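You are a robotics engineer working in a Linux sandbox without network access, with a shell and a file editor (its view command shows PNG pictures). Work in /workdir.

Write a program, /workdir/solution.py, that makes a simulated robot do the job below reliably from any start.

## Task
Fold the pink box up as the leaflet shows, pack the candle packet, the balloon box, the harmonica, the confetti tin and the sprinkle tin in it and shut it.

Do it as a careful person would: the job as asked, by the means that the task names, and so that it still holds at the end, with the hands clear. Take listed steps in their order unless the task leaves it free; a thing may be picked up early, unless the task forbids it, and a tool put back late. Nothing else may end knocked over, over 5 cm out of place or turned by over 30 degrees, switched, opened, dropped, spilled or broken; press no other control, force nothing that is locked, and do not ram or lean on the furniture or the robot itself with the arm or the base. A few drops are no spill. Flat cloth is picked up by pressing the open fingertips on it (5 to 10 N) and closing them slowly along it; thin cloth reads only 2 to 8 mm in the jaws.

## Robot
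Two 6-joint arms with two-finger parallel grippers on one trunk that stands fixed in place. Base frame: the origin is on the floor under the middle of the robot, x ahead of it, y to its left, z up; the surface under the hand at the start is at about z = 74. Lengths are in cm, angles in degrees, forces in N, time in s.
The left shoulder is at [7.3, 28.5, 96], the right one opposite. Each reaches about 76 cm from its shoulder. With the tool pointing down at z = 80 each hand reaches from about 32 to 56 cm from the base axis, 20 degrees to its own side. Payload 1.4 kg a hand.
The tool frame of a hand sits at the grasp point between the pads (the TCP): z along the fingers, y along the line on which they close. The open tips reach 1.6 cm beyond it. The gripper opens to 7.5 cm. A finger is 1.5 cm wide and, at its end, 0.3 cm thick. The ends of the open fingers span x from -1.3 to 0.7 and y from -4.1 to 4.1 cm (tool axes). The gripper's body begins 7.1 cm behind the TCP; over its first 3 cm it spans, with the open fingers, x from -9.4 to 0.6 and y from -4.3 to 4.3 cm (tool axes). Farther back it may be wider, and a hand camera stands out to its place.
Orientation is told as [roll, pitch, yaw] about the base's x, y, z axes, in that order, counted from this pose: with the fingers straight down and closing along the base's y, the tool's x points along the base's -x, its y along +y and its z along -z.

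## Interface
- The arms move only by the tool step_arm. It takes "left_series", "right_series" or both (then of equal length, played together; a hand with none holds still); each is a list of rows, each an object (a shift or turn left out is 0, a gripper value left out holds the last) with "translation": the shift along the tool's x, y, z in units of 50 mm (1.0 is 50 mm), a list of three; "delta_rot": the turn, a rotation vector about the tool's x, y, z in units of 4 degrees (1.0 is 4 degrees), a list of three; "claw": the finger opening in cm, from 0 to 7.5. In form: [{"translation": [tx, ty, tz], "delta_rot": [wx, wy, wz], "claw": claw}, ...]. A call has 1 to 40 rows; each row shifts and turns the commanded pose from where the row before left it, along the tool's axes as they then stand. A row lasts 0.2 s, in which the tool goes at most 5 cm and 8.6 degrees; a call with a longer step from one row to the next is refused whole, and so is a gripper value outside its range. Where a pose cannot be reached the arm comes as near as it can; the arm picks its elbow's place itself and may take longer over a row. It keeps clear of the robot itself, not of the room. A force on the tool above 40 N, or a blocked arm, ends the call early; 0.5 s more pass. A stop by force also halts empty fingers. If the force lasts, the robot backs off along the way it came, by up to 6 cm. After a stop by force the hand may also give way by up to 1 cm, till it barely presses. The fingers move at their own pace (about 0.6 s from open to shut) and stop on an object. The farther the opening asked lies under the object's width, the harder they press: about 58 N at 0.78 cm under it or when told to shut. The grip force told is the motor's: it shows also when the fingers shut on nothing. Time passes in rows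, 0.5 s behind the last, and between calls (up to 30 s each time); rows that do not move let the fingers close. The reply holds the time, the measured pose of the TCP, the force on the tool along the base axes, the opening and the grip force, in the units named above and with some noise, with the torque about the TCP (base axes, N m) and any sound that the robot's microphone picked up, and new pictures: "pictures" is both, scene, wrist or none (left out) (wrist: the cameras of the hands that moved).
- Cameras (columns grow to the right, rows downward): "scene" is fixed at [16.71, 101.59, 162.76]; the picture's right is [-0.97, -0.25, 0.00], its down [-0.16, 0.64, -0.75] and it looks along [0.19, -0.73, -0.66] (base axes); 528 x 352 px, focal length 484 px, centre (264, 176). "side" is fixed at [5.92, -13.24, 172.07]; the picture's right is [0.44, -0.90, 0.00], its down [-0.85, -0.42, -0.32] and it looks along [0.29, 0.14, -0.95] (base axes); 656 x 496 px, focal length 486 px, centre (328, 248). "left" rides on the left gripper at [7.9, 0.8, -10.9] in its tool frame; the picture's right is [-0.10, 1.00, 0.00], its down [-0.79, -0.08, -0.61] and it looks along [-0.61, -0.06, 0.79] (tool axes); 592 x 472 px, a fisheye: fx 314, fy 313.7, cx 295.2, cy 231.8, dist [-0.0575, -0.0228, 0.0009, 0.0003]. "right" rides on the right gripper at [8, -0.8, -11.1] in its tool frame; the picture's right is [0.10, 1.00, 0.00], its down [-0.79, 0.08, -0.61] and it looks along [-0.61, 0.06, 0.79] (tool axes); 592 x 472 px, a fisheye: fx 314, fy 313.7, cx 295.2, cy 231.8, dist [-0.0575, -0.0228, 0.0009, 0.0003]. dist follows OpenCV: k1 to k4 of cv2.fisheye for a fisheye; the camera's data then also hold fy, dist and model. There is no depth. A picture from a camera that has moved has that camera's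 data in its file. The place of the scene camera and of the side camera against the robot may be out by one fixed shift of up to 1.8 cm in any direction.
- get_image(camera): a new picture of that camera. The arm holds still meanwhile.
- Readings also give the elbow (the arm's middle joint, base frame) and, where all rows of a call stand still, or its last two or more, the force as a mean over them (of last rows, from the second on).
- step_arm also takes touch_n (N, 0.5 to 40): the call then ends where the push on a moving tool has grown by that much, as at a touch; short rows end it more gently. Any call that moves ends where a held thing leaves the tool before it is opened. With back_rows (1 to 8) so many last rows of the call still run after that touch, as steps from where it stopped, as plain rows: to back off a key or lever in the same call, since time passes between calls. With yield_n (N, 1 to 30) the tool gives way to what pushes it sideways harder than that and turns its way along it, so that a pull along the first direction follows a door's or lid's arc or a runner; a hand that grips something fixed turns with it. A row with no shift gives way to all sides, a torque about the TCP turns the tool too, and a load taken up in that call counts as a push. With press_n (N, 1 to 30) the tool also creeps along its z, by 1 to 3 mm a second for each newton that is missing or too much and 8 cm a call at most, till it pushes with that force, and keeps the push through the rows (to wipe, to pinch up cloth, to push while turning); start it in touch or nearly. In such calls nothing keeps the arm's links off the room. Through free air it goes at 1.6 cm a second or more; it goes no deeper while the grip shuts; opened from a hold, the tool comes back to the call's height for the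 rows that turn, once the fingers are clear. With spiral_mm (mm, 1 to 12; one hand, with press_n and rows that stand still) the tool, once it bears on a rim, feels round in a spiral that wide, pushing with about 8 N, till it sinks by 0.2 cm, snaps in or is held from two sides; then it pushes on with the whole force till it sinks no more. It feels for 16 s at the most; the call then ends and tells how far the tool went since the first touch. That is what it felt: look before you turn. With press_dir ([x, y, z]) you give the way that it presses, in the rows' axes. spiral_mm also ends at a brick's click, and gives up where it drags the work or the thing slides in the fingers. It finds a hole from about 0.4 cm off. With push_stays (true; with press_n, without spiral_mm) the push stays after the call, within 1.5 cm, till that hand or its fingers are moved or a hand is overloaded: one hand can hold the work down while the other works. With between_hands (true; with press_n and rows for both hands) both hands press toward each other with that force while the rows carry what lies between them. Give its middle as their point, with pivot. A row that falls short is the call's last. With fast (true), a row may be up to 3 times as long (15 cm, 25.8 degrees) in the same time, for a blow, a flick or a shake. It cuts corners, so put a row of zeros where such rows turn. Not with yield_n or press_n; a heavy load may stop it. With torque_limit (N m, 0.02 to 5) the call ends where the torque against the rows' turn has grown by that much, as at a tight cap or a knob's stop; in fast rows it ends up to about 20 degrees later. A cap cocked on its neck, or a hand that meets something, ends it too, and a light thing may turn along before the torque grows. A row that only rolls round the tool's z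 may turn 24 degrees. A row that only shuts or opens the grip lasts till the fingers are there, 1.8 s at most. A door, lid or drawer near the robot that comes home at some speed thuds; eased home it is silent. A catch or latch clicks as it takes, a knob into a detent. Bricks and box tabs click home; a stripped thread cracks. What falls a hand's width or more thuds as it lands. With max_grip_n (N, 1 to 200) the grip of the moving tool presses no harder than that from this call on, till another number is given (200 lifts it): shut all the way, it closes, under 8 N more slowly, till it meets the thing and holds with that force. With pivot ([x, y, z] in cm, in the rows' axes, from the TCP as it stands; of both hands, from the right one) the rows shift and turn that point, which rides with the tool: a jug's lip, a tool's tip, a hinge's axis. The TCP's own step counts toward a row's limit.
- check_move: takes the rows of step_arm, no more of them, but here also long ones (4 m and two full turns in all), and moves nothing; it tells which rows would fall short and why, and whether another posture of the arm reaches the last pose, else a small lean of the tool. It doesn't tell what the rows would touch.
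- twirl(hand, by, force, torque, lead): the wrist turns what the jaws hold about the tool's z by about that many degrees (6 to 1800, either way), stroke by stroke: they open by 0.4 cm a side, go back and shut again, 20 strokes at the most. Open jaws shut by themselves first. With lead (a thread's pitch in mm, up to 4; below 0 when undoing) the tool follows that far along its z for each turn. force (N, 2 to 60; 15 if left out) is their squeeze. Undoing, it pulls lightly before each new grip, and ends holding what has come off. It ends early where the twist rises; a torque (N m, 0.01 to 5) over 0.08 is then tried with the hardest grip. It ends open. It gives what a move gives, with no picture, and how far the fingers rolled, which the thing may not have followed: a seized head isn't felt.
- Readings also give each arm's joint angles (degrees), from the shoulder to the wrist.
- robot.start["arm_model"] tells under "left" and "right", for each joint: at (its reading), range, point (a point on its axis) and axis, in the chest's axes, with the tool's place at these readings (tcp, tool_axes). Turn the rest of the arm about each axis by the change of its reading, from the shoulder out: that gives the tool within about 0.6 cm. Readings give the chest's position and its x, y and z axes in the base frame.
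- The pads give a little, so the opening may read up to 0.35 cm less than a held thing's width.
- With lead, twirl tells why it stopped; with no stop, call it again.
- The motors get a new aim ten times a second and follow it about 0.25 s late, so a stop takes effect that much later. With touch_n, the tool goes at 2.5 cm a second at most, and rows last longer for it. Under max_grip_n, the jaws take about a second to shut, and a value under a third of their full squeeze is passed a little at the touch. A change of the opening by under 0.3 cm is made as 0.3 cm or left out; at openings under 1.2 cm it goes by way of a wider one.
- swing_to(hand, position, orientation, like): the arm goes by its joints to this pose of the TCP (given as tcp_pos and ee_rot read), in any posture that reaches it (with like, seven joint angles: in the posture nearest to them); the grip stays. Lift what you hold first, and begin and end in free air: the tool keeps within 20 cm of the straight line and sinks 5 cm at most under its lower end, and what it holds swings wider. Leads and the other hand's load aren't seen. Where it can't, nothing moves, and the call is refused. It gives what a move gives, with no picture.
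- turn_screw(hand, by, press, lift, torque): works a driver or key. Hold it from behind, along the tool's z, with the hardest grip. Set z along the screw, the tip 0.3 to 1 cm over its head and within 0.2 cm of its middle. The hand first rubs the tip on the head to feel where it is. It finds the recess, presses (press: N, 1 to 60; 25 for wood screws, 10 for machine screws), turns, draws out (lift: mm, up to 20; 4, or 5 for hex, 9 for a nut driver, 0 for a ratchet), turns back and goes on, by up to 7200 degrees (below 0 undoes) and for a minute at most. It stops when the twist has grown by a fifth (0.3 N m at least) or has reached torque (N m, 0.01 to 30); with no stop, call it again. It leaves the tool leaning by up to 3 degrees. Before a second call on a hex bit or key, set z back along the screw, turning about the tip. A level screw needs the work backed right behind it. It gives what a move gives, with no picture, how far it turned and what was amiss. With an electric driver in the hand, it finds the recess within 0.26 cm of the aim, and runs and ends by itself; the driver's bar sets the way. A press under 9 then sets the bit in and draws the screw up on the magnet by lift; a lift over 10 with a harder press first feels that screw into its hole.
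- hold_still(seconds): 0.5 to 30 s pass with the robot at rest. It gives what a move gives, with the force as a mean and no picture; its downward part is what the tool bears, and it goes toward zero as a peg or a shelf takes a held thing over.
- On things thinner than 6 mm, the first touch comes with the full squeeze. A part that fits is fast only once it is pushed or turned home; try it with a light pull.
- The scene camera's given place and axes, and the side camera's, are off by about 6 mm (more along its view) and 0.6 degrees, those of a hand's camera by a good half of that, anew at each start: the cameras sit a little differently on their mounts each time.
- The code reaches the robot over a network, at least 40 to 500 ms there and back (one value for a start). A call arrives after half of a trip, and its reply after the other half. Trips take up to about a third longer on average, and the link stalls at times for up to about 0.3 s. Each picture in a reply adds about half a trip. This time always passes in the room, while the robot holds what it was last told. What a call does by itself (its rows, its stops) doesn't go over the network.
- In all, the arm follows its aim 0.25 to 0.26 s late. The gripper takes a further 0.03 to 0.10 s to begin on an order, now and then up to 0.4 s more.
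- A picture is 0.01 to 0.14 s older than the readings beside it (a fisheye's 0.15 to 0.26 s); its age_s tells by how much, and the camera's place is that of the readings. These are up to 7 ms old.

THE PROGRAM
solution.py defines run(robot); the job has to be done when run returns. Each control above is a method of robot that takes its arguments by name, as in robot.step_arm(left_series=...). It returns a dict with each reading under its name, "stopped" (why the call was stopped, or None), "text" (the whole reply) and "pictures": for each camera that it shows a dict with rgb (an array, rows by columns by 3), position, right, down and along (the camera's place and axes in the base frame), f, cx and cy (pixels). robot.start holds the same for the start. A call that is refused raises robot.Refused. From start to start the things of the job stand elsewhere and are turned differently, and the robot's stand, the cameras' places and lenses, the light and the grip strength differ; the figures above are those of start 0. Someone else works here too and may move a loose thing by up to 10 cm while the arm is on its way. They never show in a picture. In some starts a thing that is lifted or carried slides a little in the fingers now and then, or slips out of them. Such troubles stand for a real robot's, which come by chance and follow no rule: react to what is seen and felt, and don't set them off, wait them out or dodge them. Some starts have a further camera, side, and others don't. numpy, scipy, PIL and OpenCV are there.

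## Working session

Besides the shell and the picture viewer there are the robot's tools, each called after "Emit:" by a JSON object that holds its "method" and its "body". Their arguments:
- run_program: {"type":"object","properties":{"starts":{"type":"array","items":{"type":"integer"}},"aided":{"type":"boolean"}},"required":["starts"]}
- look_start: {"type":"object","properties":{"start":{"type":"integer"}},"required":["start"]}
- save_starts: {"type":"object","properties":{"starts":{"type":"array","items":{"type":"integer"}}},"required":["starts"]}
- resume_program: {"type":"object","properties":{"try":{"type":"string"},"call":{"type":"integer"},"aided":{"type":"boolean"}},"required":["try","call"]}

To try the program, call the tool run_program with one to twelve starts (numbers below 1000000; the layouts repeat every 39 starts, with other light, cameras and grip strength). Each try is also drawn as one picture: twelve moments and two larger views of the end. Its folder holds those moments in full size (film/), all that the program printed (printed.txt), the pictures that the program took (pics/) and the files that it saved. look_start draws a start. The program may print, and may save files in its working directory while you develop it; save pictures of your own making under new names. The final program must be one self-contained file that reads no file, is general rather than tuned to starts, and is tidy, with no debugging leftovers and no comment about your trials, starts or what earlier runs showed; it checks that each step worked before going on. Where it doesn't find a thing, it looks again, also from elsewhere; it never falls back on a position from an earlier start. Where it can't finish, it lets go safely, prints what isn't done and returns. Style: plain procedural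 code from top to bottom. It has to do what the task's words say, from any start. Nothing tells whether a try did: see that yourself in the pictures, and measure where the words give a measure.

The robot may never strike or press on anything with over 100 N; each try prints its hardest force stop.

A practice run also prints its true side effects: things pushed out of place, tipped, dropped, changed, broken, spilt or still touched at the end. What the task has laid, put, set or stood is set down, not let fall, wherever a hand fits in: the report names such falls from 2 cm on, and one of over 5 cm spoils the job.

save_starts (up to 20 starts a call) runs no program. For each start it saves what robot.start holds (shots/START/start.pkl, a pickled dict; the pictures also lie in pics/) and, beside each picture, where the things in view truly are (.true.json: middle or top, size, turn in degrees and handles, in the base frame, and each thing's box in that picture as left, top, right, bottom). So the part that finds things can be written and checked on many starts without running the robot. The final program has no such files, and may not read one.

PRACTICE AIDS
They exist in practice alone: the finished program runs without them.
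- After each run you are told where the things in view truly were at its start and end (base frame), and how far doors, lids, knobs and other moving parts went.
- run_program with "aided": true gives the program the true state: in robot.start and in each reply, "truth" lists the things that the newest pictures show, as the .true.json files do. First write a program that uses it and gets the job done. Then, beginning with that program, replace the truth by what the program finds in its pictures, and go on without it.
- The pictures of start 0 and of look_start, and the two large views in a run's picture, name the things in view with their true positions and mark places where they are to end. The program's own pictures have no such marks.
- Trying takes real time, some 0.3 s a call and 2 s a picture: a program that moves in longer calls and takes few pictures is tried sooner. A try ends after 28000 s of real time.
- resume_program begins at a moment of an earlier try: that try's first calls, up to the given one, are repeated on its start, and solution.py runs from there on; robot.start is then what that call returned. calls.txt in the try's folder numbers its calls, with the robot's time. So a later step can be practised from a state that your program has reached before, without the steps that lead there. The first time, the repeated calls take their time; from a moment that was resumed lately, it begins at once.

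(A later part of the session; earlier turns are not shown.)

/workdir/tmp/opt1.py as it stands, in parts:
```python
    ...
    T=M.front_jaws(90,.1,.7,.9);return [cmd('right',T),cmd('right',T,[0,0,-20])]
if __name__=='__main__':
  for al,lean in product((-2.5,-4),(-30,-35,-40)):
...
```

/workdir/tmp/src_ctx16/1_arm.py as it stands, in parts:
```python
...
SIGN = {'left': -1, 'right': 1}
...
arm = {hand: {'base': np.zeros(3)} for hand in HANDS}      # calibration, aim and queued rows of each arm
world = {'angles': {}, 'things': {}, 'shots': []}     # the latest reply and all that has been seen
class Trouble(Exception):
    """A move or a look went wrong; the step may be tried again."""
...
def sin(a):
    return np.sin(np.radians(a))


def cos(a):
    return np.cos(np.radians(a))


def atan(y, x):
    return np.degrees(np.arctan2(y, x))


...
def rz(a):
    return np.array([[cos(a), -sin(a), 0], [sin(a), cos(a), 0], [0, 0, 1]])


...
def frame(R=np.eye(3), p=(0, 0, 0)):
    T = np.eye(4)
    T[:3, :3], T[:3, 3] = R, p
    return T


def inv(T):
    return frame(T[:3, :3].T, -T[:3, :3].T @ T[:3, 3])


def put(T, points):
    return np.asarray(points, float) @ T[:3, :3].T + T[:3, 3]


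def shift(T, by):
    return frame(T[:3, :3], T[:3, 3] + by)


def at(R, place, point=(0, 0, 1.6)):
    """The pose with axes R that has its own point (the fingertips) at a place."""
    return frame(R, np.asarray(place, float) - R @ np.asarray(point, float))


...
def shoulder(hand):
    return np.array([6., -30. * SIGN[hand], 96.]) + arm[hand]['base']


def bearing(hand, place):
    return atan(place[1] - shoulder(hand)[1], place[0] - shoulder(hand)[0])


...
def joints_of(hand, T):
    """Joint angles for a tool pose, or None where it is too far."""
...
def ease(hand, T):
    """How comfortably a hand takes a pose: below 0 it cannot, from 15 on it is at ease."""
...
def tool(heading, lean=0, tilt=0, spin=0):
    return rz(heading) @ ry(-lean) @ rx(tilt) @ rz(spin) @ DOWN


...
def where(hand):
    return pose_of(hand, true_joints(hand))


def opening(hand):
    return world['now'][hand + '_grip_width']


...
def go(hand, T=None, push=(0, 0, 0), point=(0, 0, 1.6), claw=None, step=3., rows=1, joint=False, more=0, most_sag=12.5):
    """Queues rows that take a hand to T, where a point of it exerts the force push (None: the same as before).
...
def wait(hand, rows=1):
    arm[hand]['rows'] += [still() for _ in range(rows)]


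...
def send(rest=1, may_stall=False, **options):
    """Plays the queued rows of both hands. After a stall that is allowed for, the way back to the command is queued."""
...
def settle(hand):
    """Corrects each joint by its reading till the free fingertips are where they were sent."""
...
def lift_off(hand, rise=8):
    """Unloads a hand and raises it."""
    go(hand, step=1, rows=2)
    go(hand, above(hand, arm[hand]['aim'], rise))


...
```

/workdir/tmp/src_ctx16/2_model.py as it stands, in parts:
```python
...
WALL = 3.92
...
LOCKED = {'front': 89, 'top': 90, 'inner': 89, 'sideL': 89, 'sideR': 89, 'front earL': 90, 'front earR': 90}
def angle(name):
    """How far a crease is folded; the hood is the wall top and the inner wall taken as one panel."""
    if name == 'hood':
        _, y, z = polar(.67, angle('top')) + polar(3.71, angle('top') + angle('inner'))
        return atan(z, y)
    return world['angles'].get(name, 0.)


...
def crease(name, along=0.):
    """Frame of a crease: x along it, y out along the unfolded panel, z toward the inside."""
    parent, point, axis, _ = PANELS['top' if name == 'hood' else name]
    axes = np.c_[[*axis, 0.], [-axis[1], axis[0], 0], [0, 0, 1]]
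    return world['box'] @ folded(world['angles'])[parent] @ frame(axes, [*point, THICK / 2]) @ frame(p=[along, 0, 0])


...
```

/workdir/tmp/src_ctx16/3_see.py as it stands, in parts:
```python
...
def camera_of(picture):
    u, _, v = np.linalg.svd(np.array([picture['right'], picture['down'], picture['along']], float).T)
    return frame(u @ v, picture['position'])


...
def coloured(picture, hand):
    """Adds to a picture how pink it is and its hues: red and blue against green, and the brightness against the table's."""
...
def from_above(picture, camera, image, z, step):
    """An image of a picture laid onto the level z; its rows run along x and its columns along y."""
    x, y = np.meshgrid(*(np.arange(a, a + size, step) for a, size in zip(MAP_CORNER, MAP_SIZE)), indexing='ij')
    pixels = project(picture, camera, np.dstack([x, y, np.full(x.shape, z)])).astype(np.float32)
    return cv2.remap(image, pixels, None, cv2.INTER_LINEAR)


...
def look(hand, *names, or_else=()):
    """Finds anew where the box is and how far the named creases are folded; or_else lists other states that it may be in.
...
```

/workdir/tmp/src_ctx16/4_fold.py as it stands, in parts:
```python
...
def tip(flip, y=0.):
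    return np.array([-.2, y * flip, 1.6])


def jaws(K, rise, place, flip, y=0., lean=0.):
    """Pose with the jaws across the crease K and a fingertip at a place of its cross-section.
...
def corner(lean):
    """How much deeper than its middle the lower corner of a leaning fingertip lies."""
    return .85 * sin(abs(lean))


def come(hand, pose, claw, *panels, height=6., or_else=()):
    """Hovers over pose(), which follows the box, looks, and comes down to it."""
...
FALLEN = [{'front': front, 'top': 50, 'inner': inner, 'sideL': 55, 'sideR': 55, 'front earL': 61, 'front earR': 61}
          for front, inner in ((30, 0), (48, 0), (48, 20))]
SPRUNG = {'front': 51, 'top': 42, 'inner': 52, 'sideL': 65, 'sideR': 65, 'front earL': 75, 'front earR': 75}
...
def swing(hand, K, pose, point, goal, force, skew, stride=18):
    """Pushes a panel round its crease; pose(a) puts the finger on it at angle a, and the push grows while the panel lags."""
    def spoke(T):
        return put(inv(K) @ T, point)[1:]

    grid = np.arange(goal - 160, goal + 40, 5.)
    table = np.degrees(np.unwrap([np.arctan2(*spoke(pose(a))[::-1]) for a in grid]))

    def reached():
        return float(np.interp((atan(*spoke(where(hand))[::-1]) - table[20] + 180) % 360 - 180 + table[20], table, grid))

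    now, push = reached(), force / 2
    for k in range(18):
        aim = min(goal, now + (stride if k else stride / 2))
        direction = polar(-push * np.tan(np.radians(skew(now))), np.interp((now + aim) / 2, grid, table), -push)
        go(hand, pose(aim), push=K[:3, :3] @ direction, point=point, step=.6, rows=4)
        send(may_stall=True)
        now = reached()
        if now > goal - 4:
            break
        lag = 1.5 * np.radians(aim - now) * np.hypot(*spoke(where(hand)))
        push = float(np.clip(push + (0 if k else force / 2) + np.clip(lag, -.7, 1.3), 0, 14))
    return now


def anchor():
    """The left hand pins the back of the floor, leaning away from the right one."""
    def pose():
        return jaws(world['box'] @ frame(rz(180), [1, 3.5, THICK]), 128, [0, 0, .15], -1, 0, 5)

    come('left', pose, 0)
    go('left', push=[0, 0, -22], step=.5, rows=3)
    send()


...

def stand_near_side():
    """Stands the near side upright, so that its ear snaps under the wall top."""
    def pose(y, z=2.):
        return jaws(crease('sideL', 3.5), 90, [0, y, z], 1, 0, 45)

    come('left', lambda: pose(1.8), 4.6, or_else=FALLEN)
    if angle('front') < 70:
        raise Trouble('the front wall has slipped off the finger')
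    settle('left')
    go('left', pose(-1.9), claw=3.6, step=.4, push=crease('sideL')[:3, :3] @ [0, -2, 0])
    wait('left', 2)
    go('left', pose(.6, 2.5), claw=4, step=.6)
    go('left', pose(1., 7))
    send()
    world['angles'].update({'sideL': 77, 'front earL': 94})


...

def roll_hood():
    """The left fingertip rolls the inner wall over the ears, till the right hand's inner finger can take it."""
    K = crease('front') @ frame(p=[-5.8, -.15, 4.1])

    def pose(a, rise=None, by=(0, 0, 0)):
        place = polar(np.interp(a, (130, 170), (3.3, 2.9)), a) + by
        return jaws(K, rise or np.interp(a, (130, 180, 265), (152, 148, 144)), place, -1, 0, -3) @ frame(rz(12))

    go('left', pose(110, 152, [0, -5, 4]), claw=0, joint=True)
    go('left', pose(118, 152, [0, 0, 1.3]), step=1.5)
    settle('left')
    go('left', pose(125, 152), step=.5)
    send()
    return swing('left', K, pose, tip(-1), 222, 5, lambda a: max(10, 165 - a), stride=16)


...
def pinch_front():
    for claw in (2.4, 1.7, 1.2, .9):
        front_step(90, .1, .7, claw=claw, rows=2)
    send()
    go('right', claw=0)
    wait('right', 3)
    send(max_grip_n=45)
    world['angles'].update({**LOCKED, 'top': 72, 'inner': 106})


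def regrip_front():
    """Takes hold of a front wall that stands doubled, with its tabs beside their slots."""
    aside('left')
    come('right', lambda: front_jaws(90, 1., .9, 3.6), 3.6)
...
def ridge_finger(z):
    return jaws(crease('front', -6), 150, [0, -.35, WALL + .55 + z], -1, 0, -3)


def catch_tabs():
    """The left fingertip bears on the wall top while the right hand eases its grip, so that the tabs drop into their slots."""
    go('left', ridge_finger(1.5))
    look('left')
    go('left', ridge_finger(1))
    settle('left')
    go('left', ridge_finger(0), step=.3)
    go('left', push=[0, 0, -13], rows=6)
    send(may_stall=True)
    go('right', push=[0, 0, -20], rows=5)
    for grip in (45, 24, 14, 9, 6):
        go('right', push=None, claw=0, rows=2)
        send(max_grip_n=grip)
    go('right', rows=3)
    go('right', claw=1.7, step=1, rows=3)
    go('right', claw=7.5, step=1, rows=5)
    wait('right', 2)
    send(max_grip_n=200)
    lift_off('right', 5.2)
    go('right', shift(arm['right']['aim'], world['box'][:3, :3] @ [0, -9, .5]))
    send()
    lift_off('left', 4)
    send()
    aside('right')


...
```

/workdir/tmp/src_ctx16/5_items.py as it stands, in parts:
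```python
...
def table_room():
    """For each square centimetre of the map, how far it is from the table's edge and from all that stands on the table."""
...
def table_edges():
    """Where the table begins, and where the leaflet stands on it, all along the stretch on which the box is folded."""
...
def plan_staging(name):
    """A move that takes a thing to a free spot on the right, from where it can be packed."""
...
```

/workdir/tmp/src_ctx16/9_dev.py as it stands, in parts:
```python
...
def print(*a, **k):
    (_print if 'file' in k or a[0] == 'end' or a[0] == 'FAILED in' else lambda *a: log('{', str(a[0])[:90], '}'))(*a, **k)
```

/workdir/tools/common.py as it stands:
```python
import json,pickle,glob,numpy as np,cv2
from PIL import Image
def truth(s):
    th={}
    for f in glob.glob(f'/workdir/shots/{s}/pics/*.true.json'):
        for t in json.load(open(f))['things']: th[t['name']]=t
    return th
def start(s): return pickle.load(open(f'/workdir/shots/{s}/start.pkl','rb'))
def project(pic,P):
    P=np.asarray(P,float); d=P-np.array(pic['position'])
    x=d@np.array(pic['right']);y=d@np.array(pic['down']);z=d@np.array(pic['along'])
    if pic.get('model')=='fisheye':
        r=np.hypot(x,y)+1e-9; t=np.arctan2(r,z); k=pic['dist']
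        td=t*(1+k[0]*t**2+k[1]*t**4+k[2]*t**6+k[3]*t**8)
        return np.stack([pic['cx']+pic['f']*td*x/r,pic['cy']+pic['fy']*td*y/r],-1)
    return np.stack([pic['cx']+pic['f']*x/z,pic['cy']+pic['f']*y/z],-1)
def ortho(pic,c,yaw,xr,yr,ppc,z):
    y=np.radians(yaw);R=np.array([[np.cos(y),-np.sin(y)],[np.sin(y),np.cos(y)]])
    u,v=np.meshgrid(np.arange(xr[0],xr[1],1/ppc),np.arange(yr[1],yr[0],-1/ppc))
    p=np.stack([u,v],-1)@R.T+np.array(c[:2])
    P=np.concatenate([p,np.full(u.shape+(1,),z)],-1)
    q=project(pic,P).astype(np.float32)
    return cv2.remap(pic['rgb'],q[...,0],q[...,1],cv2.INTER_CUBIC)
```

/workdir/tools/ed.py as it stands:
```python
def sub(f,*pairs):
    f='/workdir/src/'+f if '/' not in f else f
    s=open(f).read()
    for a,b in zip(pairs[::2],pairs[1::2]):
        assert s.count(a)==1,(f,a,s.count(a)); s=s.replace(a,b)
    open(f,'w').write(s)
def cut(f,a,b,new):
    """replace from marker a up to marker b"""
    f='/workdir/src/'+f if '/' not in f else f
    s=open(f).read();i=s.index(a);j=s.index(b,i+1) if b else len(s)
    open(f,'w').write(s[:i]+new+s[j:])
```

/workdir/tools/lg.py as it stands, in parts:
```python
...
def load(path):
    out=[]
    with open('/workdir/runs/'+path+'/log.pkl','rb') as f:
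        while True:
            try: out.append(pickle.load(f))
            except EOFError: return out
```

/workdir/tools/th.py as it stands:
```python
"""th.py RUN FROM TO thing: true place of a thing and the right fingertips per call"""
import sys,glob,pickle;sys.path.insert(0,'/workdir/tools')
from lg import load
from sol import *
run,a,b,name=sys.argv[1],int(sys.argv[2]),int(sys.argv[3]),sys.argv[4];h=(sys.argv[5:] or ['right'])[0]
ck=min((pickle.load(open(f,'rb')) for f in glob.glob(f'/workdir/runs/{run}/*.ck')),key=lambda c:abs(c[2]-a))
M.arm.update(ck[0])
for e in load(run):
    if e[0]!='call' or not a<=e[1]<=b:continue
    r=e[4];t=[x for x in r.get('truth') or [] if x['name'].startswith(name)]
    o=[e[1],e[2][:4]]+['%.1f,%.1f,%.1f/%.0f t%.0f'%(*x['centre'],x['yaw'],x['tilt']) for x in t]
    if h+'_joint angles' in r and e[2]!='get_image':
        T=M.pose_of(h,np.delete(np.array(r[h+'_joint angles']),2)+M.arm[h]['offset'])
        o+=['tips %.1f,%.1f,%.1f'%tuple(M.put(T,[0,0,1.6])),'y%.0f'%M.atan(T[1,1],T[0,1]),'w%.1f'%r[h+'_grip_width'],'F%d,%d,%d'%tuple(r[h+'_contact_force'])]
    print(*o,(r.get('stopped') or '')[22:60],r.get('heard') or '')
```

```bash
cd /workdir; export OMP_NUM_THREADS=1 OPENBLAS_NUM_THREADS=1; cat src/5_items.py; python tools/th.py 129_start50 44 66 'balloon box' right
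```

```text
# ---------------------------------------------------------------- the things to pack

# Length, width and height of each thing, and its place on the box's floor.
THINGS = {'candle packet': ((7., 4., 1.7), (3.6, -1.75)), 'balloon box': ((5., 4.5, 1.8), (-5.6, 1.9)),
          'harmonica': ((7., 2.5, 1.7), (-4.7, -2.55)), 'confetti tin': ((4.4, 4.4, 1.7), (4.7, 3.)),
          'sprinkle tin': ((4., 4., 1.8), (-.3, 3.5))}
SCANS = [('right', 46, -16, 22), ('right', 30, -24, 0), ('right', 50, 0, 32), ('left', 47, 22, 25), ('left', 30, 18, 0),
         ('left', 50, 5, 35), ('right', 32, -4, 0), ('right', 56, -28, 35), ('right', 42, -34, 10)]
LOW, HIGH = 2.6, 4.95       # carrying heights over the other things and over the walls


def footprint(name):
    half = np.array(THINGS[name][0][:2]) / 2
    return half * AROUND / (1 if 'tin' in name else np.abs(AROUND).max(1, keepdims=True))


def distance_to(name, T, points):
    """How far points of the table lie outside a thing's footprint."""
    local = np.abs((points - T[:2, 3]) @ T[:2, :2])
    half = np.array(THINGS[name][0][:2]) / 2
    return np.linalg.norm(local, axis=-1) - half[0] if 'tin' in name else (local - half).max(-1)


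def fit_thing(name, blob, viewer):
    """Lays a thing's silhouette round a blob of points at the height of its top; returns its pose and the misfit."""
    level, reach = TABLE + 1.75, (blob @ AROUND.T).max(0)
    floor = TABLE + THICK * on_floor(blob.mean(0))
    heights = [THINGS[name][0][2]] + [0.] * (name != 'harmonica')
    body = np.concatenate([at_height(footprint(name), z) for z in heights])

    def errors(x):
        rays = put(frame(rz(x[2]), [x[0], x[1], floor]), body) - viewer
        shadow = viewer[:2] + rays[:, :2] * (level - viewer[2]) / rays[:, 2:]
        return np.r_[(shadow @ AROUND.T).max(0) + x[3] - reach, 2 * x[3]]

    side = cv2.minAreaRect(blob.astype(np.float32))[2]
    best = min((least_squares(errors, [*blob.mean(0), yaw, 0], loss='soft_l1', f_scale=.1, x_scale=[1, 1, 20, 1])
                for yaw in (side, side + 90)), key=lambda fit: fit.cost)
    yaw = 0 if 'tin' in name else (best.x[2] + 90) % 180 - 90
    return frame(rz(yaw), [*best.x[:2], floor]), np.sqrt(np.mean(best.fun ** 2)) + abs(best.x[3]) / 3


def find_things(picture, camera):
    """The things that show whole in a picture, each told by its colour and its size."""
    step, found = .125, {}
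    red, blue, light = np.moveaxis(from_above(picture, camera, picture['hues'], TABLE + 1.75, step), -1, 0)
    hue, strong = atan(blue, red), np.hypot(red, blue) > .24
    white = (np.abs(red - .04) < .16) & (np.abs(blue + .04) < .15) & (light > .7)
    masks = {'candle packet': (blue - red > .44) & (blue > .015), 'balloon box': strong & (hue > -68) & (hue < -25),
             'confetti tin': strong & (hue < -118) & (blue < -.17), 'sprinkle tin': strong & (hue > -108) & (hue < -72),
             'harmonica': white}
    for name, mask in masks.items():
        mask = cv2.medianBlur((mask & (light > .12)).astype(np.uint8), 3)
        joined = mask if name == 'harmonica' else cv2.dilate(mask, np.ones((5, 5), np.uint8))
        _, labels, stats, _ = cv2.connectedComponentsWithStats(joined)
        area, fits = np.prod(THINGS[name][0][:2]) / step ** 2, []
        for k in np.nonzero((stats[:, 4] > .5 * area) & (stats[:, 4] < 3 * area))[0]:
            blob = np.argwhere((labels == k) & ((mask > 0) | white)) * step + MAP_CORNER
            if mask[labels == k].sum() > .25 * area:
                fits.append(fit_thing(name, blob, camera[:3, 3]))
        fits = [(T, error) for T, error in fits if error < .4 and plausible(name, T, picture, camera, found)]
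        if fits:
            found[name] = min(fits, key=lambda fit: fit[1])[0]
    return found


def plausible(name, T, picture, camera, found):
    """Whether a find is in clear and steep view, lies on the table or in the box, and is not the label of another thing."""
    x, y, z = camera[:3, 3] - T[:3, 3]
    top, around = (project(picture, camera, put(T, at_height(footprint(name) + more * AROUND, z))) for more, z in ((0, 1.7), (1.5, 0)))
    ground = sample(picture['teal'], around, 0) + (sample(picture['evidence'], around, 0) > 0)
    others = {**world['things'], **found} if name == 'harmonica' else {}
    return (atan(z, np.hypot(x, y)) > 28 and ground.mean() > .25 and sample(picture['clear'], top, 0).mean() > .8
            and all(distance_to(thing, U, T[:2, 3]) > 0 for thing, U in others.items() if thing != name))


def on_floor(place):
    x, y, _ = put(inv(world['box']), [*place[:2], TABLE])
    return abs(x) < 9 and abs(y) < 6.3


def note_things(picture, hand):
    """Notes the things that a picture shows and returns their names."""
    found = find_things(picture, eye(hand))
    world['things'].update(found)
    return set(found)


def scan_table(wanted, least=1):
    """Pictures the table from one place after another till the wanted things are found; notes where the table is."""
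    wanted, last = set(wanted), None
    for count, (hand, *view) in enumerate(SCANS, 1):
        if last and last != hand:
            aside(last)
        picture, last = overview(hand, *view), hand
        wanted -= note_things(picture, hand)
        world['table'] = np.maximum(world.get('table', 0), from_above(picture, eye(hand), picture['teal'], TABLE, 1.))
        if count >= least and not wanted:
            break
    aside(last)
    if wanted:
        raise Unfinished('finding the ' + ' and the '.join(wanted))


def table_room():
    """For each square centimetre of the map, how far it is from the table's edge and from all that stands on the table."""
    free = (world['table'] > .5).astype(np.uint8)
    for points in [card_points()] + [put(T, at_height(footprint(name), 0)) for name, T in world['things'].items()]:
        hull = cv2.convexHull(np.round(points[:, :2] - MAP_CORNER).astype(np.int32)[:, ::-1])
        cv2.fillPoly(free, [hull], 1)
    free = cv2.morphologyEx(np.pad(free, 4), cv2.MORPH_CLOSE, np.ones((5, 5), np.uint8))
    return cv2.distanceTransform(free, cv2.DIST_L2, 5)[4:-4, 4:-4]


def table_edges():
    """Where the table begins, and where the leaflet stands on it, all along the stretch on which the box is folded."""
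    top = cv2.morphologyEx((world['table'] > .5).astype(np.uint8), cv2.MORPH_OPEN, np.ones((3, 3), np.uint8))
    cv2.fillPoly(top, [cv2.convexHull(max(cv2.findContours(top, cv2.RETR_EXTERNAL, cv2.CHAIN_APPROX_NONE)[0], key=len))], 1)
    stretch = np.arange(8, 38) - int(MAP_CORNER[1])
    return (MAP_CORNER[0] + top[:, stretch].argmax(0).max() - .5,
            min(next(x for x in range(44, 90) if room_at(x, y) == 0) for y in range(0, 44, 2)) - .5)


def room_at(x, y):
    return float(map_coordinates(world['room'], [[x - MAP_CORNER[0]], [y - MAP_CORNER[1]]], order=1)[0])


def holds(name, skews):
    """Ways to hold a thing, the plainest first: the tool's pose in the thing's frame and the width between the fingers."""
    length, width, _ = THINGS[name][0]
    axes = range(0, 360, 15) if 'tin' in name else (0, 180) if length > 6 else (0, 90, 180, 270)
    ways = [(axis, skew, lean, back) for axis in axes for skew in ((0,) if 'tin' in name else skews)
            for lean in (20, 28, 10, 0, 35, 42, 47, 50, -15, -30, -38) for back in (0, .6 if 'tin' in name else 1.3)]
    for axis, skew, lean, back in sorted(ways, key=lambda way: abs(way[1]) + abs(way[2] - 20) + 25 * way[3]):
        hold = at(tool(axis + skew, lean), [-back * cos(axis), -back * sin(axis), .25 + corner(lean)], tip(1))
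        yield hold, (length if axis % 180 else width) / cos(skew) + 1.5 * sin(abs(skew))


def obstacles(name):
    """Points of the raised card and of the other things."""
    card = card_points()
    return np.concatenate([card[card[:, 2] > TABLE + 1]] + [put(T, at_height(footprint(thing), z))
                          for thing, T in world['things'].items() if thing != name for z in (.9, 1.8)])


def free_at(hand, pose, claw, points, least):
    """Whether a hand reaches a pose with so much ease, and meets none of the points there."""
    for T in (pose, shift(pose, [0, 0, HIGH])):
        if ease(hand, T) < least or trunk_room(hand, joints_of(hand, T)) < 1.3:
            return False
    x, y, z = put(inv(pose), points).T
    up, out = 1.6 - z, np.abs(y) - claw / 2
    fingers = np.max([-up, up - 8.7, -out, out - .3 - .42 * up, x - .7, -1.3 - up - x], 0)
    body = np.linalg.norm(balls(hand, joints_of(hand, pose))[7:-2, None] - points, axis=2) - RADII[7:-2, None]
    return min(fingers.min(), body.min()) > 0


def plan_move(name, T, targets, hand='right', skews=(0,), least=6, points=None):
    """A hold that serves where a thing lies and at one of the targets, given as places and headings of the hand; or None."""
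    points = obstacles(name) if points is None else points
    for hold, width in holds(name, skews):
        start = T @ hold
        if free_at(hand, start, min(7.5, width + (.9 if on_floor(T[:3, 3]) else 2)), points, least):
            for place, heading in targets:
                end = frame(rz(heading - yaw_of(hold @ frame(DOWN))), place) @ hold
                if free_at(hand, end, width + .3, points[:1] + 99 if on_floor(place) else points, least) and ease(hand, blend(start, end, .5)) > 0:
                    return hand, hold, width, end
    return None


def slot(name):
    """Where a thing belongs in the box, with the headings of the hand that leave the fingers room there."""
    place = put(world['box'], [*THINGS[name][1], THICK])
    return [(place, yaw_of(world['box']) + heading) for heading in ((75, 85, 65) if name == 'confetti tin' else (0,))]


def plan_staging(name):
    """A move that takes a thing to a free spot on the right, from where it can be packed."""
    spots = [np.array([x, y, TABLE]) for x in np.arange(26, 54, 2.) for y in np.arange(-38, -13, 2.) if room_at(x, y) > 5.5
             and all(np.hypot(x - T[0, 3], y - T[1, 3]) > 9 for thing, T in world['things'].items() if thing != name)]
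    spots.sort(key=lambda place: abs(np.linalg.norm((place - shoulder('right'))[:2]) - 38) / 2 + np.linalg.norm(place - world['things'][name][:3, 3]) / 4)
    for hand, least in (('right', 6), ('left', 6), ('right', 0), ('left', 0)):
        targets = [(place, bearing(hand, place) + more) for more in (0, 25, -25) for place in spots[::2]]
        plan = plan_move(name, world['things'][name], targets, hand, (0, 12, -12, 22, -22, 32, -32), least)
        if plan:
            return plan
    return None


def move_thing(name, planner):
    """Picks a thing up and sets it down as the planner says."""
    plan = planner()
    for attempt in range(4):
        if plan is None:
            raise Trouble(f'there is no way to take the {name}')
        hand, hold, width, end = plan
        start = world['things'][name] @ hold
        if attempt and gap(arm[hand]['aim'], shift(start, [0, 0, 5.5]))[0] < 2.5:
            break
        hover(hand, start, 7.5, 5.5)
        if name not in note_things(take(hand), hand):
            scan_table([name])
        plan = planner()
    else:
        raise Trouble(f'the {name} is not where it was seen')
    inside = on_floor(start[:3, 3])
    go(hand, shift(start, [0, 0, HIGH if inside else 2.2]), claw=min(7.5, width + (1 if inside else 2.4)))
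    settle(hand)
    go(hand, start, step=.8)
    go(hand, claw=0)
    wait(hand, 5)
    send(max_grip_n=12)
    if not THINGS[name][0][1] - .6 < opening(hand) < width + .5:
        raise Trouble(f'the {name} is not between the fingers')
    world['carrying'] = hand
    go(hand, shift(start, [0, 0, HIGH if inside else LOW]), step=1.5)
    if on_floor(end[:3, 3]) and not inside:
        x, y, _ = put(inv(world['box']), end[:3, 3])
        go(hand, shift(end, world['box'][:3, :3] @ [0, -12.5 - y, LOW]), step=2.5)
        go(hand, shift(end, world['box'][:3, :3] @ [0, -11 - y, HIGH]), step=1.5)
    go(hand, shift(end, [0, 0, HIGH if inside or on_floor(end[:3, 3]) else LOW]), step=2.5)
    settle(hand)
    go(hand, end, step=.7)
    send(rest=2)
    del world['carrying']
    world['things'][name] = end @ inv(hold)
    go(hand, claw=opening(hand) + (.8 if on_floor(end[:3, 3]) else 2))
    wait(hand, 2)
    go(hand, shift(end, [0, 0, 2.2]), step=.8)
    go(hand, shift(end, [0, 0, 6.5]))
    go(hand, claw=7.5)
    wait(hand, 2)
    send(max_grip_n=200)
    note_things(take(hand), hand)
    if hand == 'left':
        aside(hand)


def clear_way():
    """Moves the things that lie where the box is to be folded."""
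    def in_way():
        names = [name for name, T in world['things'].items() if T[1, 3] > -10.5]
        return sorted(names, key=lambda name: -np.linalg.norm(world['things'][name][:3, 3] - shoulder('right')))

    def action():
        name = next((name for name in in_way() if plan_staging(name)), in_way()[0])
        move_thing(name, lambda: plan_staging(name))

    insist('clearing the table', lambda: not in_way(), action, tries=9)
    aside('right')


def pack(name):
    def planner():
        return plan_move(name, world['things'][name], slot(name), least=3) or plan_staging(name)

    insist(f'packing the {name}', lambda: np.linalg.norm(world['things'][name][:3, 3] - slot(name)[0][0]) < 1.5,
           lambda: move_thing(name, planner), tries=5)
44 get_ 71.6,-2.9,74.9/73 t0  
45 step 71.6,-2.9,74.9/73 t0 tips 31.7,-38.3,90.4 y72 w7.5 F1,0,0  
46 step 71.6,-2.9,74.9/73 t0 tips 70.3,-2.8,81.9 y103 w7.5 F-2,-1,0  
47 get_ 71.6,-2.9,74.9/73 t0  
48 step 71.6,-2.9,74.9/73 t0 tips 70.4,-2.8,76.9 y106 w7.5 F-2,-1,0  
49 step 71.6,-2.9,74.9/73 t0 tips 70.5,-2.8,77.0 y106 w7.5 F-4,0,0  
50 step 71.6,-2.9,74.9/73 t0 tips 70.4,-2.8,76.7 y106 w7.5 F1,1,0  
51 step 71.6,-2.9,74.9/73 t0 tips 70.4,-2.8,76.8 y106 w7.5 F2,1,0  
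52 step 74.1,-1.7,74.9/61 t0 tips 70.6,-2.9,74.4 y106 w0.1 F0,0,0  
53 step 74.1,-1.7,74.9/61 t0 tips 70.4,-2.8,82.1 y106 w1.6 F2,0,0  
54 swin 74.1,-1.7,74.9/61 t0 tips 70.4,-2.8,82.1 y106 w1.6 F2,0,0  
55 swin 74.1,-1.7,74.9/61 t0 tips 70.4,-2.9,82.0 y106 w1.6 F1,1,0  
56 step 74.1,-1.7,74.9/61 t0 tips 70.4,-3.0,82.0 y106 w1.6 F1,0,0  
57 step 74.1,-1.7,74.9/61 t0 tips 32.0,-38.1,90.4 y72 w1.6 F0,0,0  
58 step 74.1,-1.7,74.9/61 t0 tips 70.7,-2.6,82.1 y106 w7.5 F1,0,0  
59 get_ 74.1,-1.7,74.9/61 t0  
60 step 74.1,-1.7,74.9/61 t0 tips 46.0,-16.1,92.8 y109 w7.5 F1,1,0  
61 get_ 74.1,-1.7,74.9/61 t0  
62 step 74.1,-1.7,74.9/61 t0 tips 31.8,-38.0,90.4 y72 w7.5 F1,0,0  
63 swin 74.1,-1.7,74.9/61 t0 tips 31.8,-38.0,90.4 y72 w7.5 F0,0,0  
64 swin 74.1,-1.7,74.9/61 t0 tips 31.9,-38.0,90.4 y72 w7.5 F0,0,0  
65 step 74.1,-1.7,74.9/61 t0 tips 31.8,-38.0,90.4 y72 w7.5 F0,0,-1  
66 step 74.1,-1.7,74.9/61 t0 tips 31.9,-38.0,90.3 y72 w7.5 F-1,0,0  
```

```bash
cd /workdir; export OMP_NUM_THREADS=1 OPENBLAS_NUM_THREADS=1; cat tmp/plan.py; ls shots | tr '\n' ' '; ls shots/11; python - <<'E'
import json,glob
print(json.dumps(json.load(open(glob.glob('/workdir/shots/11/pics/*scene.true.json')[0])))[:900])
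E
```

```text
import sys,time;sys.path.insert(0,'tools')
from common import *; from sol import M
W=M.world;M.clear_view=lambda p,h:np.ones(p['pink'].shape,np.uint8)
for s in map(int,sys.argv[1:]) if sys.argv[1:] else range(39):
    st=start(s);t0=time.time();T=truth(s);b=T['pink box']
    W.update(box=M.frame(M.rz(b['yaw']),[*b['centre'][:2],74]),angles={},table=0)
    W['things']={n:M.frame(M.rz(0 if 'tin' in n else T[n]['yaw']+(n!='harmonica')*90),[*T[n]['centre'][:2],74]) for n in M.THINGS}
    for h in M.HANDS:
        pl=np.array([32,-38*M.SIGN[h],92]);M.arm[h]['offset']=np.zeros(6);M.arm[h]['aim']=M.frame(M.tool(M.bearing(h,pl)),pl)
    for c in st['pictures']:
        p=M.coloured(st['pictures'][c],'left');W['table']=np.maximum(W['table'],M.from_above(p,M.camera_of(p),p['teal'],74,1.))
    W['room']=M.table_room();W['near'],W['far']=M.table_edges();lane=M.spot(40);o=[f"{W['near']} {W['far']}"]
    def do(n,pl):
        h,hold,w,end=pl;P=W['things'][n];W['things'][n]=end@M.inv(hold);lean=np.degrees(np.arccos(-hold[2,2]))
        o.append(f"{n[:3]}{'L' if h=='left' else ''}{'' if abs(lean-20)<1 else '%.0f'%lean}"+('' if M.on_floor(end[:3,3]) else '>%.0f,%.0f'%tuple(W['things'][n][:2,3])))
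    for k in range(9):
        names=sorted((n for n,P in W['things'].items() if P[1,3]>-10.5),key=lambda n:-np.linalg.norm(W['things'][n][:3,3]-M.shoulder('right')))
        if not names: break
        for n in names:
            pl=M.plan_staging(n)
            if pl: do(n,pl);break
        else: o.append('STUCK'+str(names));break
    W['box']=M.frame(M.rz(10),[min(lane,42),2.5,74]);o.append('||')
    W['angles']={'sideL':90,'sideR':90,'front':90,'top':90,'inner':90,'back':45,'lid':8,'flap':50,'wingL':90,'wingR':90,**{k+e:90 for k in('front ear','back ear') for e in 'LR'}}
    for n in M.THINGS:
        for k in range(4):
            pl=M.plan_move(n,W['things'][n],M.slot(n),least=3) or M.plan_staging(n)
            if not pl: o.append('NONE'+n);break
            do(n,pl)
            if M.on_floor(pl[3][:3,3]): break
        else: o.append('LOOP')
    print(s,' '.join(o),'%.0fs'%(time.time()-t0))
0 1 10 11 12 13 14 15 16 17 18 19 2 20 21 22 23 24 25 26 27 28 29 3 30 31 32 33 34 35 36 37 38 4 5 6 7 8 9 pics
start.pkl
{"time_s": 0.0, "things": [{"name": "pink box", "centre": [52.3, 17.3, 74.1], "size": [19.3, 13.3, 0.3], "yaw": 11.0, "tilt": 0, "foot_top_z": [74.0, 74.3], "box": [210, 177, 296, 224]}, {"name": "candle packet", "centre": [57.0, -16.2, 74.8], "size": [4.0, 7.0, 1.7], "yaw": -124.0, "tilt": 0, "foot_top_z": [74.0, 75.7], "box": [280, 119, 303, 138]}, {"name": "pink box inside", "top": [52.3, 17.5, 74.3], "size": [16.6, 9.6], "yaw": 11.0}, {"name": "balloon box", "centre": [71.6, -2.9, 74.9], "size": [4.5, 5.0, 1.8], "yaw": 73.0, "tilt": 0, "foot_top_z": [74.0, 75.8], "box": [218, 130, 240, 147]}, {"name": "harmonica", "centre": [47.1, -5.0, 74.8], "size": [7.0, 2.5, 1.7], "yaw": 138.0, "tilt": 0, "foot_top_z": [74.0, 75.7], "box": [298, 147, 316, 166]}, {"name":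 "confetti tin", "centre": [60.4, -6.8, 74.8], "size": [4.4, 4.4, 1.7], "yaw": 73.0, "tilt": 0, "foot_top_z": [74.0, 75.7], "box
```

```bash
cd /workdir; export OMP_NUM_THREADS=1 OPENBLAS_NUM_THREADS=1; cat > tmp/far.py <<'E'
import sys,time;sys.path.insert(0,'tools')
from common import *; from sol import M
W=M.world;M.clear_view=lambda p,h:np.ones(p['pink'].shape,np.uint8)
def setup(s):
    st=start(s);T=truth(s);b=T['pink box']
    W.update(box=M.frame(M.rz(b['yaw']),[*b['centre'][:2],74]),angles={},table=0)
    W['things']={n:M.frame(M.rz(0 if 'tin' in n else T[n]['yaw']+(n!='harmonica')*90),[*T[n]['centre'][:2],74]) for n in M.THINGS}
    for h in M.HANDS:
        pl=np.array([32,-38*M.SIGN[h],92]);M.arm[h]['offset']=np.zeros(6);M.arm[h]['aim']=M.frame(M.tool(M.bearing(h,pl)),pl)
    for c in st['pictures']:
        p=M.coloured(st['pictures'][c],'left');W['table']=np.maximum(W['table'],M.from_above(p,M.camera_of(p),p['teal'],74,1.))
    W['room']=M.table_room();W['near'],W['far']=M.table_edges()
def tell(n,pl):
    if not pl: return 'NONE'
    h,hold,w,end=pl;P=W['things'][n];y=hold[:3,1];sk=(M.atan(y[1],y[0])+45)%90-45
    return f"{h[0]} lean{np.degrees(np.arccos(-hold[2,2])):.0f} skew{sk*('tin' not in n):.0f} back{np.linalg.norm(M.put(hold,M.tip(1))[:2]):.1f} ease{M.ease(h,P@hold):.0f}"
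if __name__=='__main__':
  for s in range(39):
    T=truth(s)
    far=[n for n in M.THINGS if np.hypot(T[n]['centre'][0]-6,T[n]['centre'][1]+30)>59 or T[n]['centre'][0]<25]
    if not far: continue
    setup(s)
    for n in far:
        P=W['things'][n];print(s,n[:4],'%.0f,%.0f'%tuple(P[:2,3]),'r%.0f/%.0f'%tuple(np.linalg.norm((P[:3,3]-M.shoulder(h))[:2]) for h in ('right','left')),tell(n,M.plan_staging(n)),flush=True)
E
time python tmp/far.py
```

```text
2 cand 62,-1 r63/64 r lean42 skew0 back0.0 ease14
2 ball 71,-16 r67/80 r lean47 skew22 back0.0 ease10
3 cand 58,2 r61/59 r lean35 skew0 back0.0 ease15
6 conf 66,3 r68/66 r lean47 skew0 back0.0 ease10
8 spri 68,4 r71/68 l lean47 skew-0 back0.0 ease10
10 ball 58,8 r64/56 r lean47 skew0 back0.0 ease10
11 ball 72,-3 r71/73 r lean50 skew32 back1.3 ease2
11 conf 60,-7 r59/66 r lean28 skew0 back0.0 ease15
13 harm 23,4 r38/31 r lean15 skew-0 back0.0 ease15
18 harm 57,14 r67/54 r lean47 skew0 back0.0 ease10
18 conf 56,3 r60/57 r lean28 skew0 back0.0 ease15
19 conf 24,-7 r30/41 r lean20 skew-0 back0.0 ease9
20 conf 24,3 r38/32 r lean20 skew0 back0.0 ease8
22 harm 25,-3 r33/38 r lean20 skew12 back0.0 ease14
23 cand 21,-25 r16/57 r lean15 skew-0 back0.0 ease15
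24 spri 54,4 r60/55 r lean28 skew0 back0.0 ease15
25 conf 54,8 r61/53 r lean28 skew0 back0.0 ease13
26 cand 64,5 r68/63 r lean47 skew12 back1.3 ease10
28 harm 24,-20 r21/54 r lean0 skew-12 back0.0 ease8
28 conf 23,-3 r32/37 r lean35 skew-0 back0.0 ease10
30 harm 21,-4 r30/37 r lean15 skew-32 back0.0 ease11
30 spri 18,11 r43/23 r lean30 skew0 back0.0 ease12
31 ball 59,-1 r61/62 r lean35 skew-0 back0.0 ease15
31 spri 67,3 r69/67 r lean47 skew0 back0.6 ease10
33 conf 63,-5 r62/67 r lean35 skew0 back0.0 ease15
33 spri 72,-8 r70/76 r lean50 skew0 back0.0 ease2
34 ball 65,-16 r60/74 r lean28 skew-0 back0.0 ease15
34 spri 68,-2 r68/70 r lean47 skew0 back0.0 ease10
37 spri 67,-7 r65/71 r lean42 skew0 back0.0 ease14
38 conf 64,-19 r60/76 r lean28 skew0 back0.0 ease15
real	0m4.387s
user	0m3.693s
sys	0m0.261s
```

```bash
cd /workdir; export OMP_NUM_THREADS=1 OPENBLAS_NUM_THREADS=1; cat > tmp/far2.py <<'E'
import sys;sys.path.insert(0,'tmp')
from far import *
setup(11);P=W['things']['balloon box']
for hand in M.HANDS:
 for axis in (0,90,180,270):
  for skew in (0,12,-12,22,-22,32,-32,40,-40):
   for lean,z in ((47,.25),(50,.25),(52,.5),(54,.75)):
    for back in np.arange(0,2.6,.1):
        hold=M.at(M.tool(axis+skew,lean),[-back*M.cos(axis+skew),-back*M.sin(axis+skew),z+M.corner(lean)],M.tip(1));T=P@hold
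        if min(M.ease(hand,T),M.ease(hand,M.shift(T,[0,0,2.6])))>=0: print(hand,axis,skew,lean,'back %.1f'%back,M.joints_of(hand,T));break
E
python tmp/far2.py
```

```text
right 180 22 50 back 1.6 [ 26.2  85.5  25.7  20.8 106.1  14. ]
right 180 32 47 back 2.0 [24.  83.9 27.4 22.  96.6  6.2]
right 180 32 50 back 0.9 [24.  85.4 26.3 18.6 96.9  5.8]
right 180 40 47 back 1.8 [22.3 84.4 26.6 22.  89.5 -0.5]
right 180 40 50 back 0.7 [22.3 85.9 25.3 18.8 89.5 -0.4]
right 270 -32 50 back 1.7 [ 18.4  85.7  25.2  21.3  72.9 -15. ]
right 270 -40 47 back 2.1 [20.2 84.5 26.2 23.  80.7 -8.8]
right 270 -40 50 back 1.0 [20.3 85.9 25.1 19.6 80.3 -8.3]
```

```bash
cd /workdir; export OMP_NUM_THREADS=1 OPENBLAS_NUM_THREADS=1; cat tools/ed.py; cat > tmp/e1.py <<'E'
import sys;sys.path.insert(0,'tools')
from ed import *
f='src/4_fold.py'
sub(f,"for k in range(18):\n        aim","for k in range(28):\n        aim")
sub(f,"""    come('left', pose, 0)
    go('left', push=[0, 0, -22], step=.5, rows=3)""","""    come('left', pose, 0, or_else=[SPRUNG, *FALLEN] if angle('front') > 12 else [])
    go('left', push=[0, 0, -22], step=.5, rows=3)""")
cut(f,"def stand_near_side():","def roll_hood():",'''def stand_near_side(beyond):
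    """Stands the near side upright, so that its ear slips under the wall top."""
    def pose(y, z=2.7):
        return jaws(crease('sideL', 4.2), 90, [0, y, z], 1, 0, 45)

    come('left', lambda: pose(1.8), 4.6, height=5, or_else=FALLEN)
    if angle('front') < 70:
        raise Trouble('the front wall has slipped off the finger')
    settle('left')
    go('left', pose(-beyond), claw=3.6, step=.4, push=crease('sideL')[:3, :3] @ [0, -2, 0])
    wait('left', 2)
    go('left', pose(.6, 3), claw=4, step=.6)
    go('left', pose(1., 7))
    send()
    world['angles'].update({'sideL': 75, 'front earL': 95})


def stand_far_side():
    """Stands the far side upright likewise, with one fingertip on the floor."""
    def pose(claw, z=.13):
        return jaws(crease('sideR', -4.2), 92, [0, -4.2, z + corner(32)], -1, -claw / 2, -32)

    def press(claw, pull=0., **options):
        go('left', pose(claw), push=crease('sideR')[:3, :3] @ [0, -pull, -22], point=tip(-1, -claw / 2), claw=claw, **options)

    come('left', lambda: pose(7.5, 1), 7.5, 'sideL')
    settle('left')
    go('left', pose(7.5), step=.5)
    press(7.5, step=.5, rows=4)
    press(4.3, 3, step=.4)
    send()
    press(7.5, 3, step=.8, rows=3)
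    lift_off('left')
    world['angles'].update({'sideR': 78, 'front earR': 94})
    look('left', 'sideR')


def stand_sides():
    for beyond in (1.5, 1.9, 2.3):
        if angle('sideL') < 74.5:
            stand_near_side(beyond)
        stand_far_side()
        if min(angle('sideL'), angle('sideR')) >= 74.5:
            return


''')
sub(f,"""    return swing('left', K, pose, tip(-1), 222, 5, lambda a: max(10, 165 - a), stride=16)
""","""    if swing('left', K, pose, tip(-1), 222, 5, lambda a: max(10, 165 - a), stride=16) < 213:
        raise Trouble('the inner wall has not rolled over')
""")
sub(f,"""    send(max_grip_n=45)
    world['angles'].update({**LOCKED, 'top': 72, 'inner': 106})
""","""    send(max_grip_n=45)
    if not .7 < opening('right') < 1.1:
        raise Trouble('the doubled wall is not between the fingers')
    world['angles'].update({**LOCKED, 'top': 72, 'inner': 106})
    world['box'] = world['box'] @ frame(p=[0, put(inv(world['box']) @ where('right'), [0, 0, 1.6])[1] + 6.32, 0])
    rest_on = arm['right']['aim']
""".replace("    rest_on = arm['right']['aim']\n",""))
sub(f,"crease('front', -6), 150, [0, -.35, WALL + .55 + z], -1, 0, -3)","crease('front', -6.5), 150, [0, -.3, WALL + .55 + z], -1, 0, -5)")
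sub(f,"""    go('left', ridge_finger(1.5))
    look('left')
    go('left', ridge_finger(1))
""","""    go('left', ridge_finger(1.5))
    go('left', ridge_finger(1))
""")
sub(f,"""        stand_near_side()
        stand_far_side()
        roll_hood()""","""        stand_sides()
        roll_hood()""")
f='src/5_items.py'
cut(f,"    ways = [(axis, skew, lean, back)","        yield hold,",'''    ways = [(axis, skew, lean, back) for axis in axes for skew in ((0,) if 'tin' in name else skews)
            for lean in (20, 28, 10, 0, 35, 42, 47, 50, 53, -15, -28, -33) for back in (0, .6 if 'tin' in name else 1.3 * (abs(skew) < 25))]
    for axis, skew, lean, back in sorted(ways, key=lambda way: abs(way[1]) + abs(way[2] - 20) + 25 * way[3]):
        height = .25 + corner(lean) + .25 * max(0, lean - 50)
        hold = at(tool(axis + skew, lean), [-back * cos(axis), -back * sin(axis), height], tip(1))
''')
E
python tmp/e1.py; sed -n '/^def holds/,/^def obst/p' src/5_items.py; python tmp/far.py | awk '$4~/r6[5-9]|r7|r[1-4]/'
```

```text
def sub(f,*pairs):
    f='/workdir/src/'+f if '/' not in f else f
    s=open(f).read()
    for a,b in zip(pairs[::2],pairs[1::2]):
        assert s.count(a)==1,(f,a,s.count(a)); s=s.replace(a,b)
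    open(f,'w').write(s)
def cut(f,a,b,new):
    """replace from marker a up to marker b"""
    f='/workdir/src/'+f if '/' not in f else f
    s=open(f).read();i=s.index(a);j=s.index(b,i+1) if b else len(s)
    open(f,'w').write(s[:i]+new+s[j:])
def holds(name, skews):
    """Ways to hold a thing, the plainest first: the tool's pose in the thing's frame and the width between the fingers."""
    length, width, _ = THINGS[name][0]
    axes = range(0, 360, 15) if 'tin' in name else (0, 180) if length > 6 else (0, 90, 180, 270)
    ways = [(axis, skew, lean, back) for axis in axes for skew in ((0,) if 'tin' in name else skews)
            for lean in (20, 28, 10, 0, 35, 42, 47, 50, 53, -15, -28, -33) for back in (0, .6 if 'tin' in name else 1.3 * (abs(skew) < 25))]
    for axis, skew, lean, back in sorted(ways, key=lambda way: abs(way[1]) + abs(way[2] - 20) + 25 * way[3]):
        height = .25 + corner(lean) + .25 * max(0, lean - 50)
        hold = at(tool(axis + skew, lean), [-back * cos(axis), -back * sin(axis), height], tip(1))
        yield hold, (length if axis % 180 else width) / cos(skew) + 1.5 * sin(abs(skew))


def obstacles(name):
2 ball 71,-16 r67/80 r lean47 skew22 back0.0 ease10
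6 conf 66,3 r68/66 r lean47 skew0 back0.0 ease10
8 spri 68,4 r71/68 l lean47 skew-0 back0.0 ease10
11 ball 72,-3 r71/73 r lean53 skew22 back1.3 ease2
13 harm 23,4 r38/31 r lean15 skew-0 back0.0 ease15
18 harm 57,14 r67/54 r lean47 skew0 back0.0 ease10
19 conf 24,-7 r30/41 r lean20 skew-0 back0.0 ease9
20 conf 24,3 r38/32 r lean20 skew0 back0.0 ease8
22 harm 25,-3 r33/38 r lean20 skew12 back0.0 ease14
23 cand 21,-25 r16/57 r lean15 skew-0 back0.0 ease15
26 cand 64,5 r68/63 r lean47 skew12 back1.3 ease10
28 harm 24,-20 r21/54 r lean0 skew-12 back0.0 ease8
28 conf 23,-3 r32/37 r lean35 skew-0 back0.0 ease10
30 harm 21,-4 r30/37 r lean15 skew-32 back0.0 ease11
30 spri 18,11 r43/23 r lean28 skew0 back0.0 ease12
31 spri 67,3 r69/67 r lean47 skew0 back0.6 ease10
33 spri 72,-8 r70/76 r lean50 skew0 back0.0 ease2
34 spri 68,-2 r68/70 r lean47 skew0 back0.0 ease10
37 spri 67,-7 r65/71 r lean42 skew0 back0.0 ease14
```

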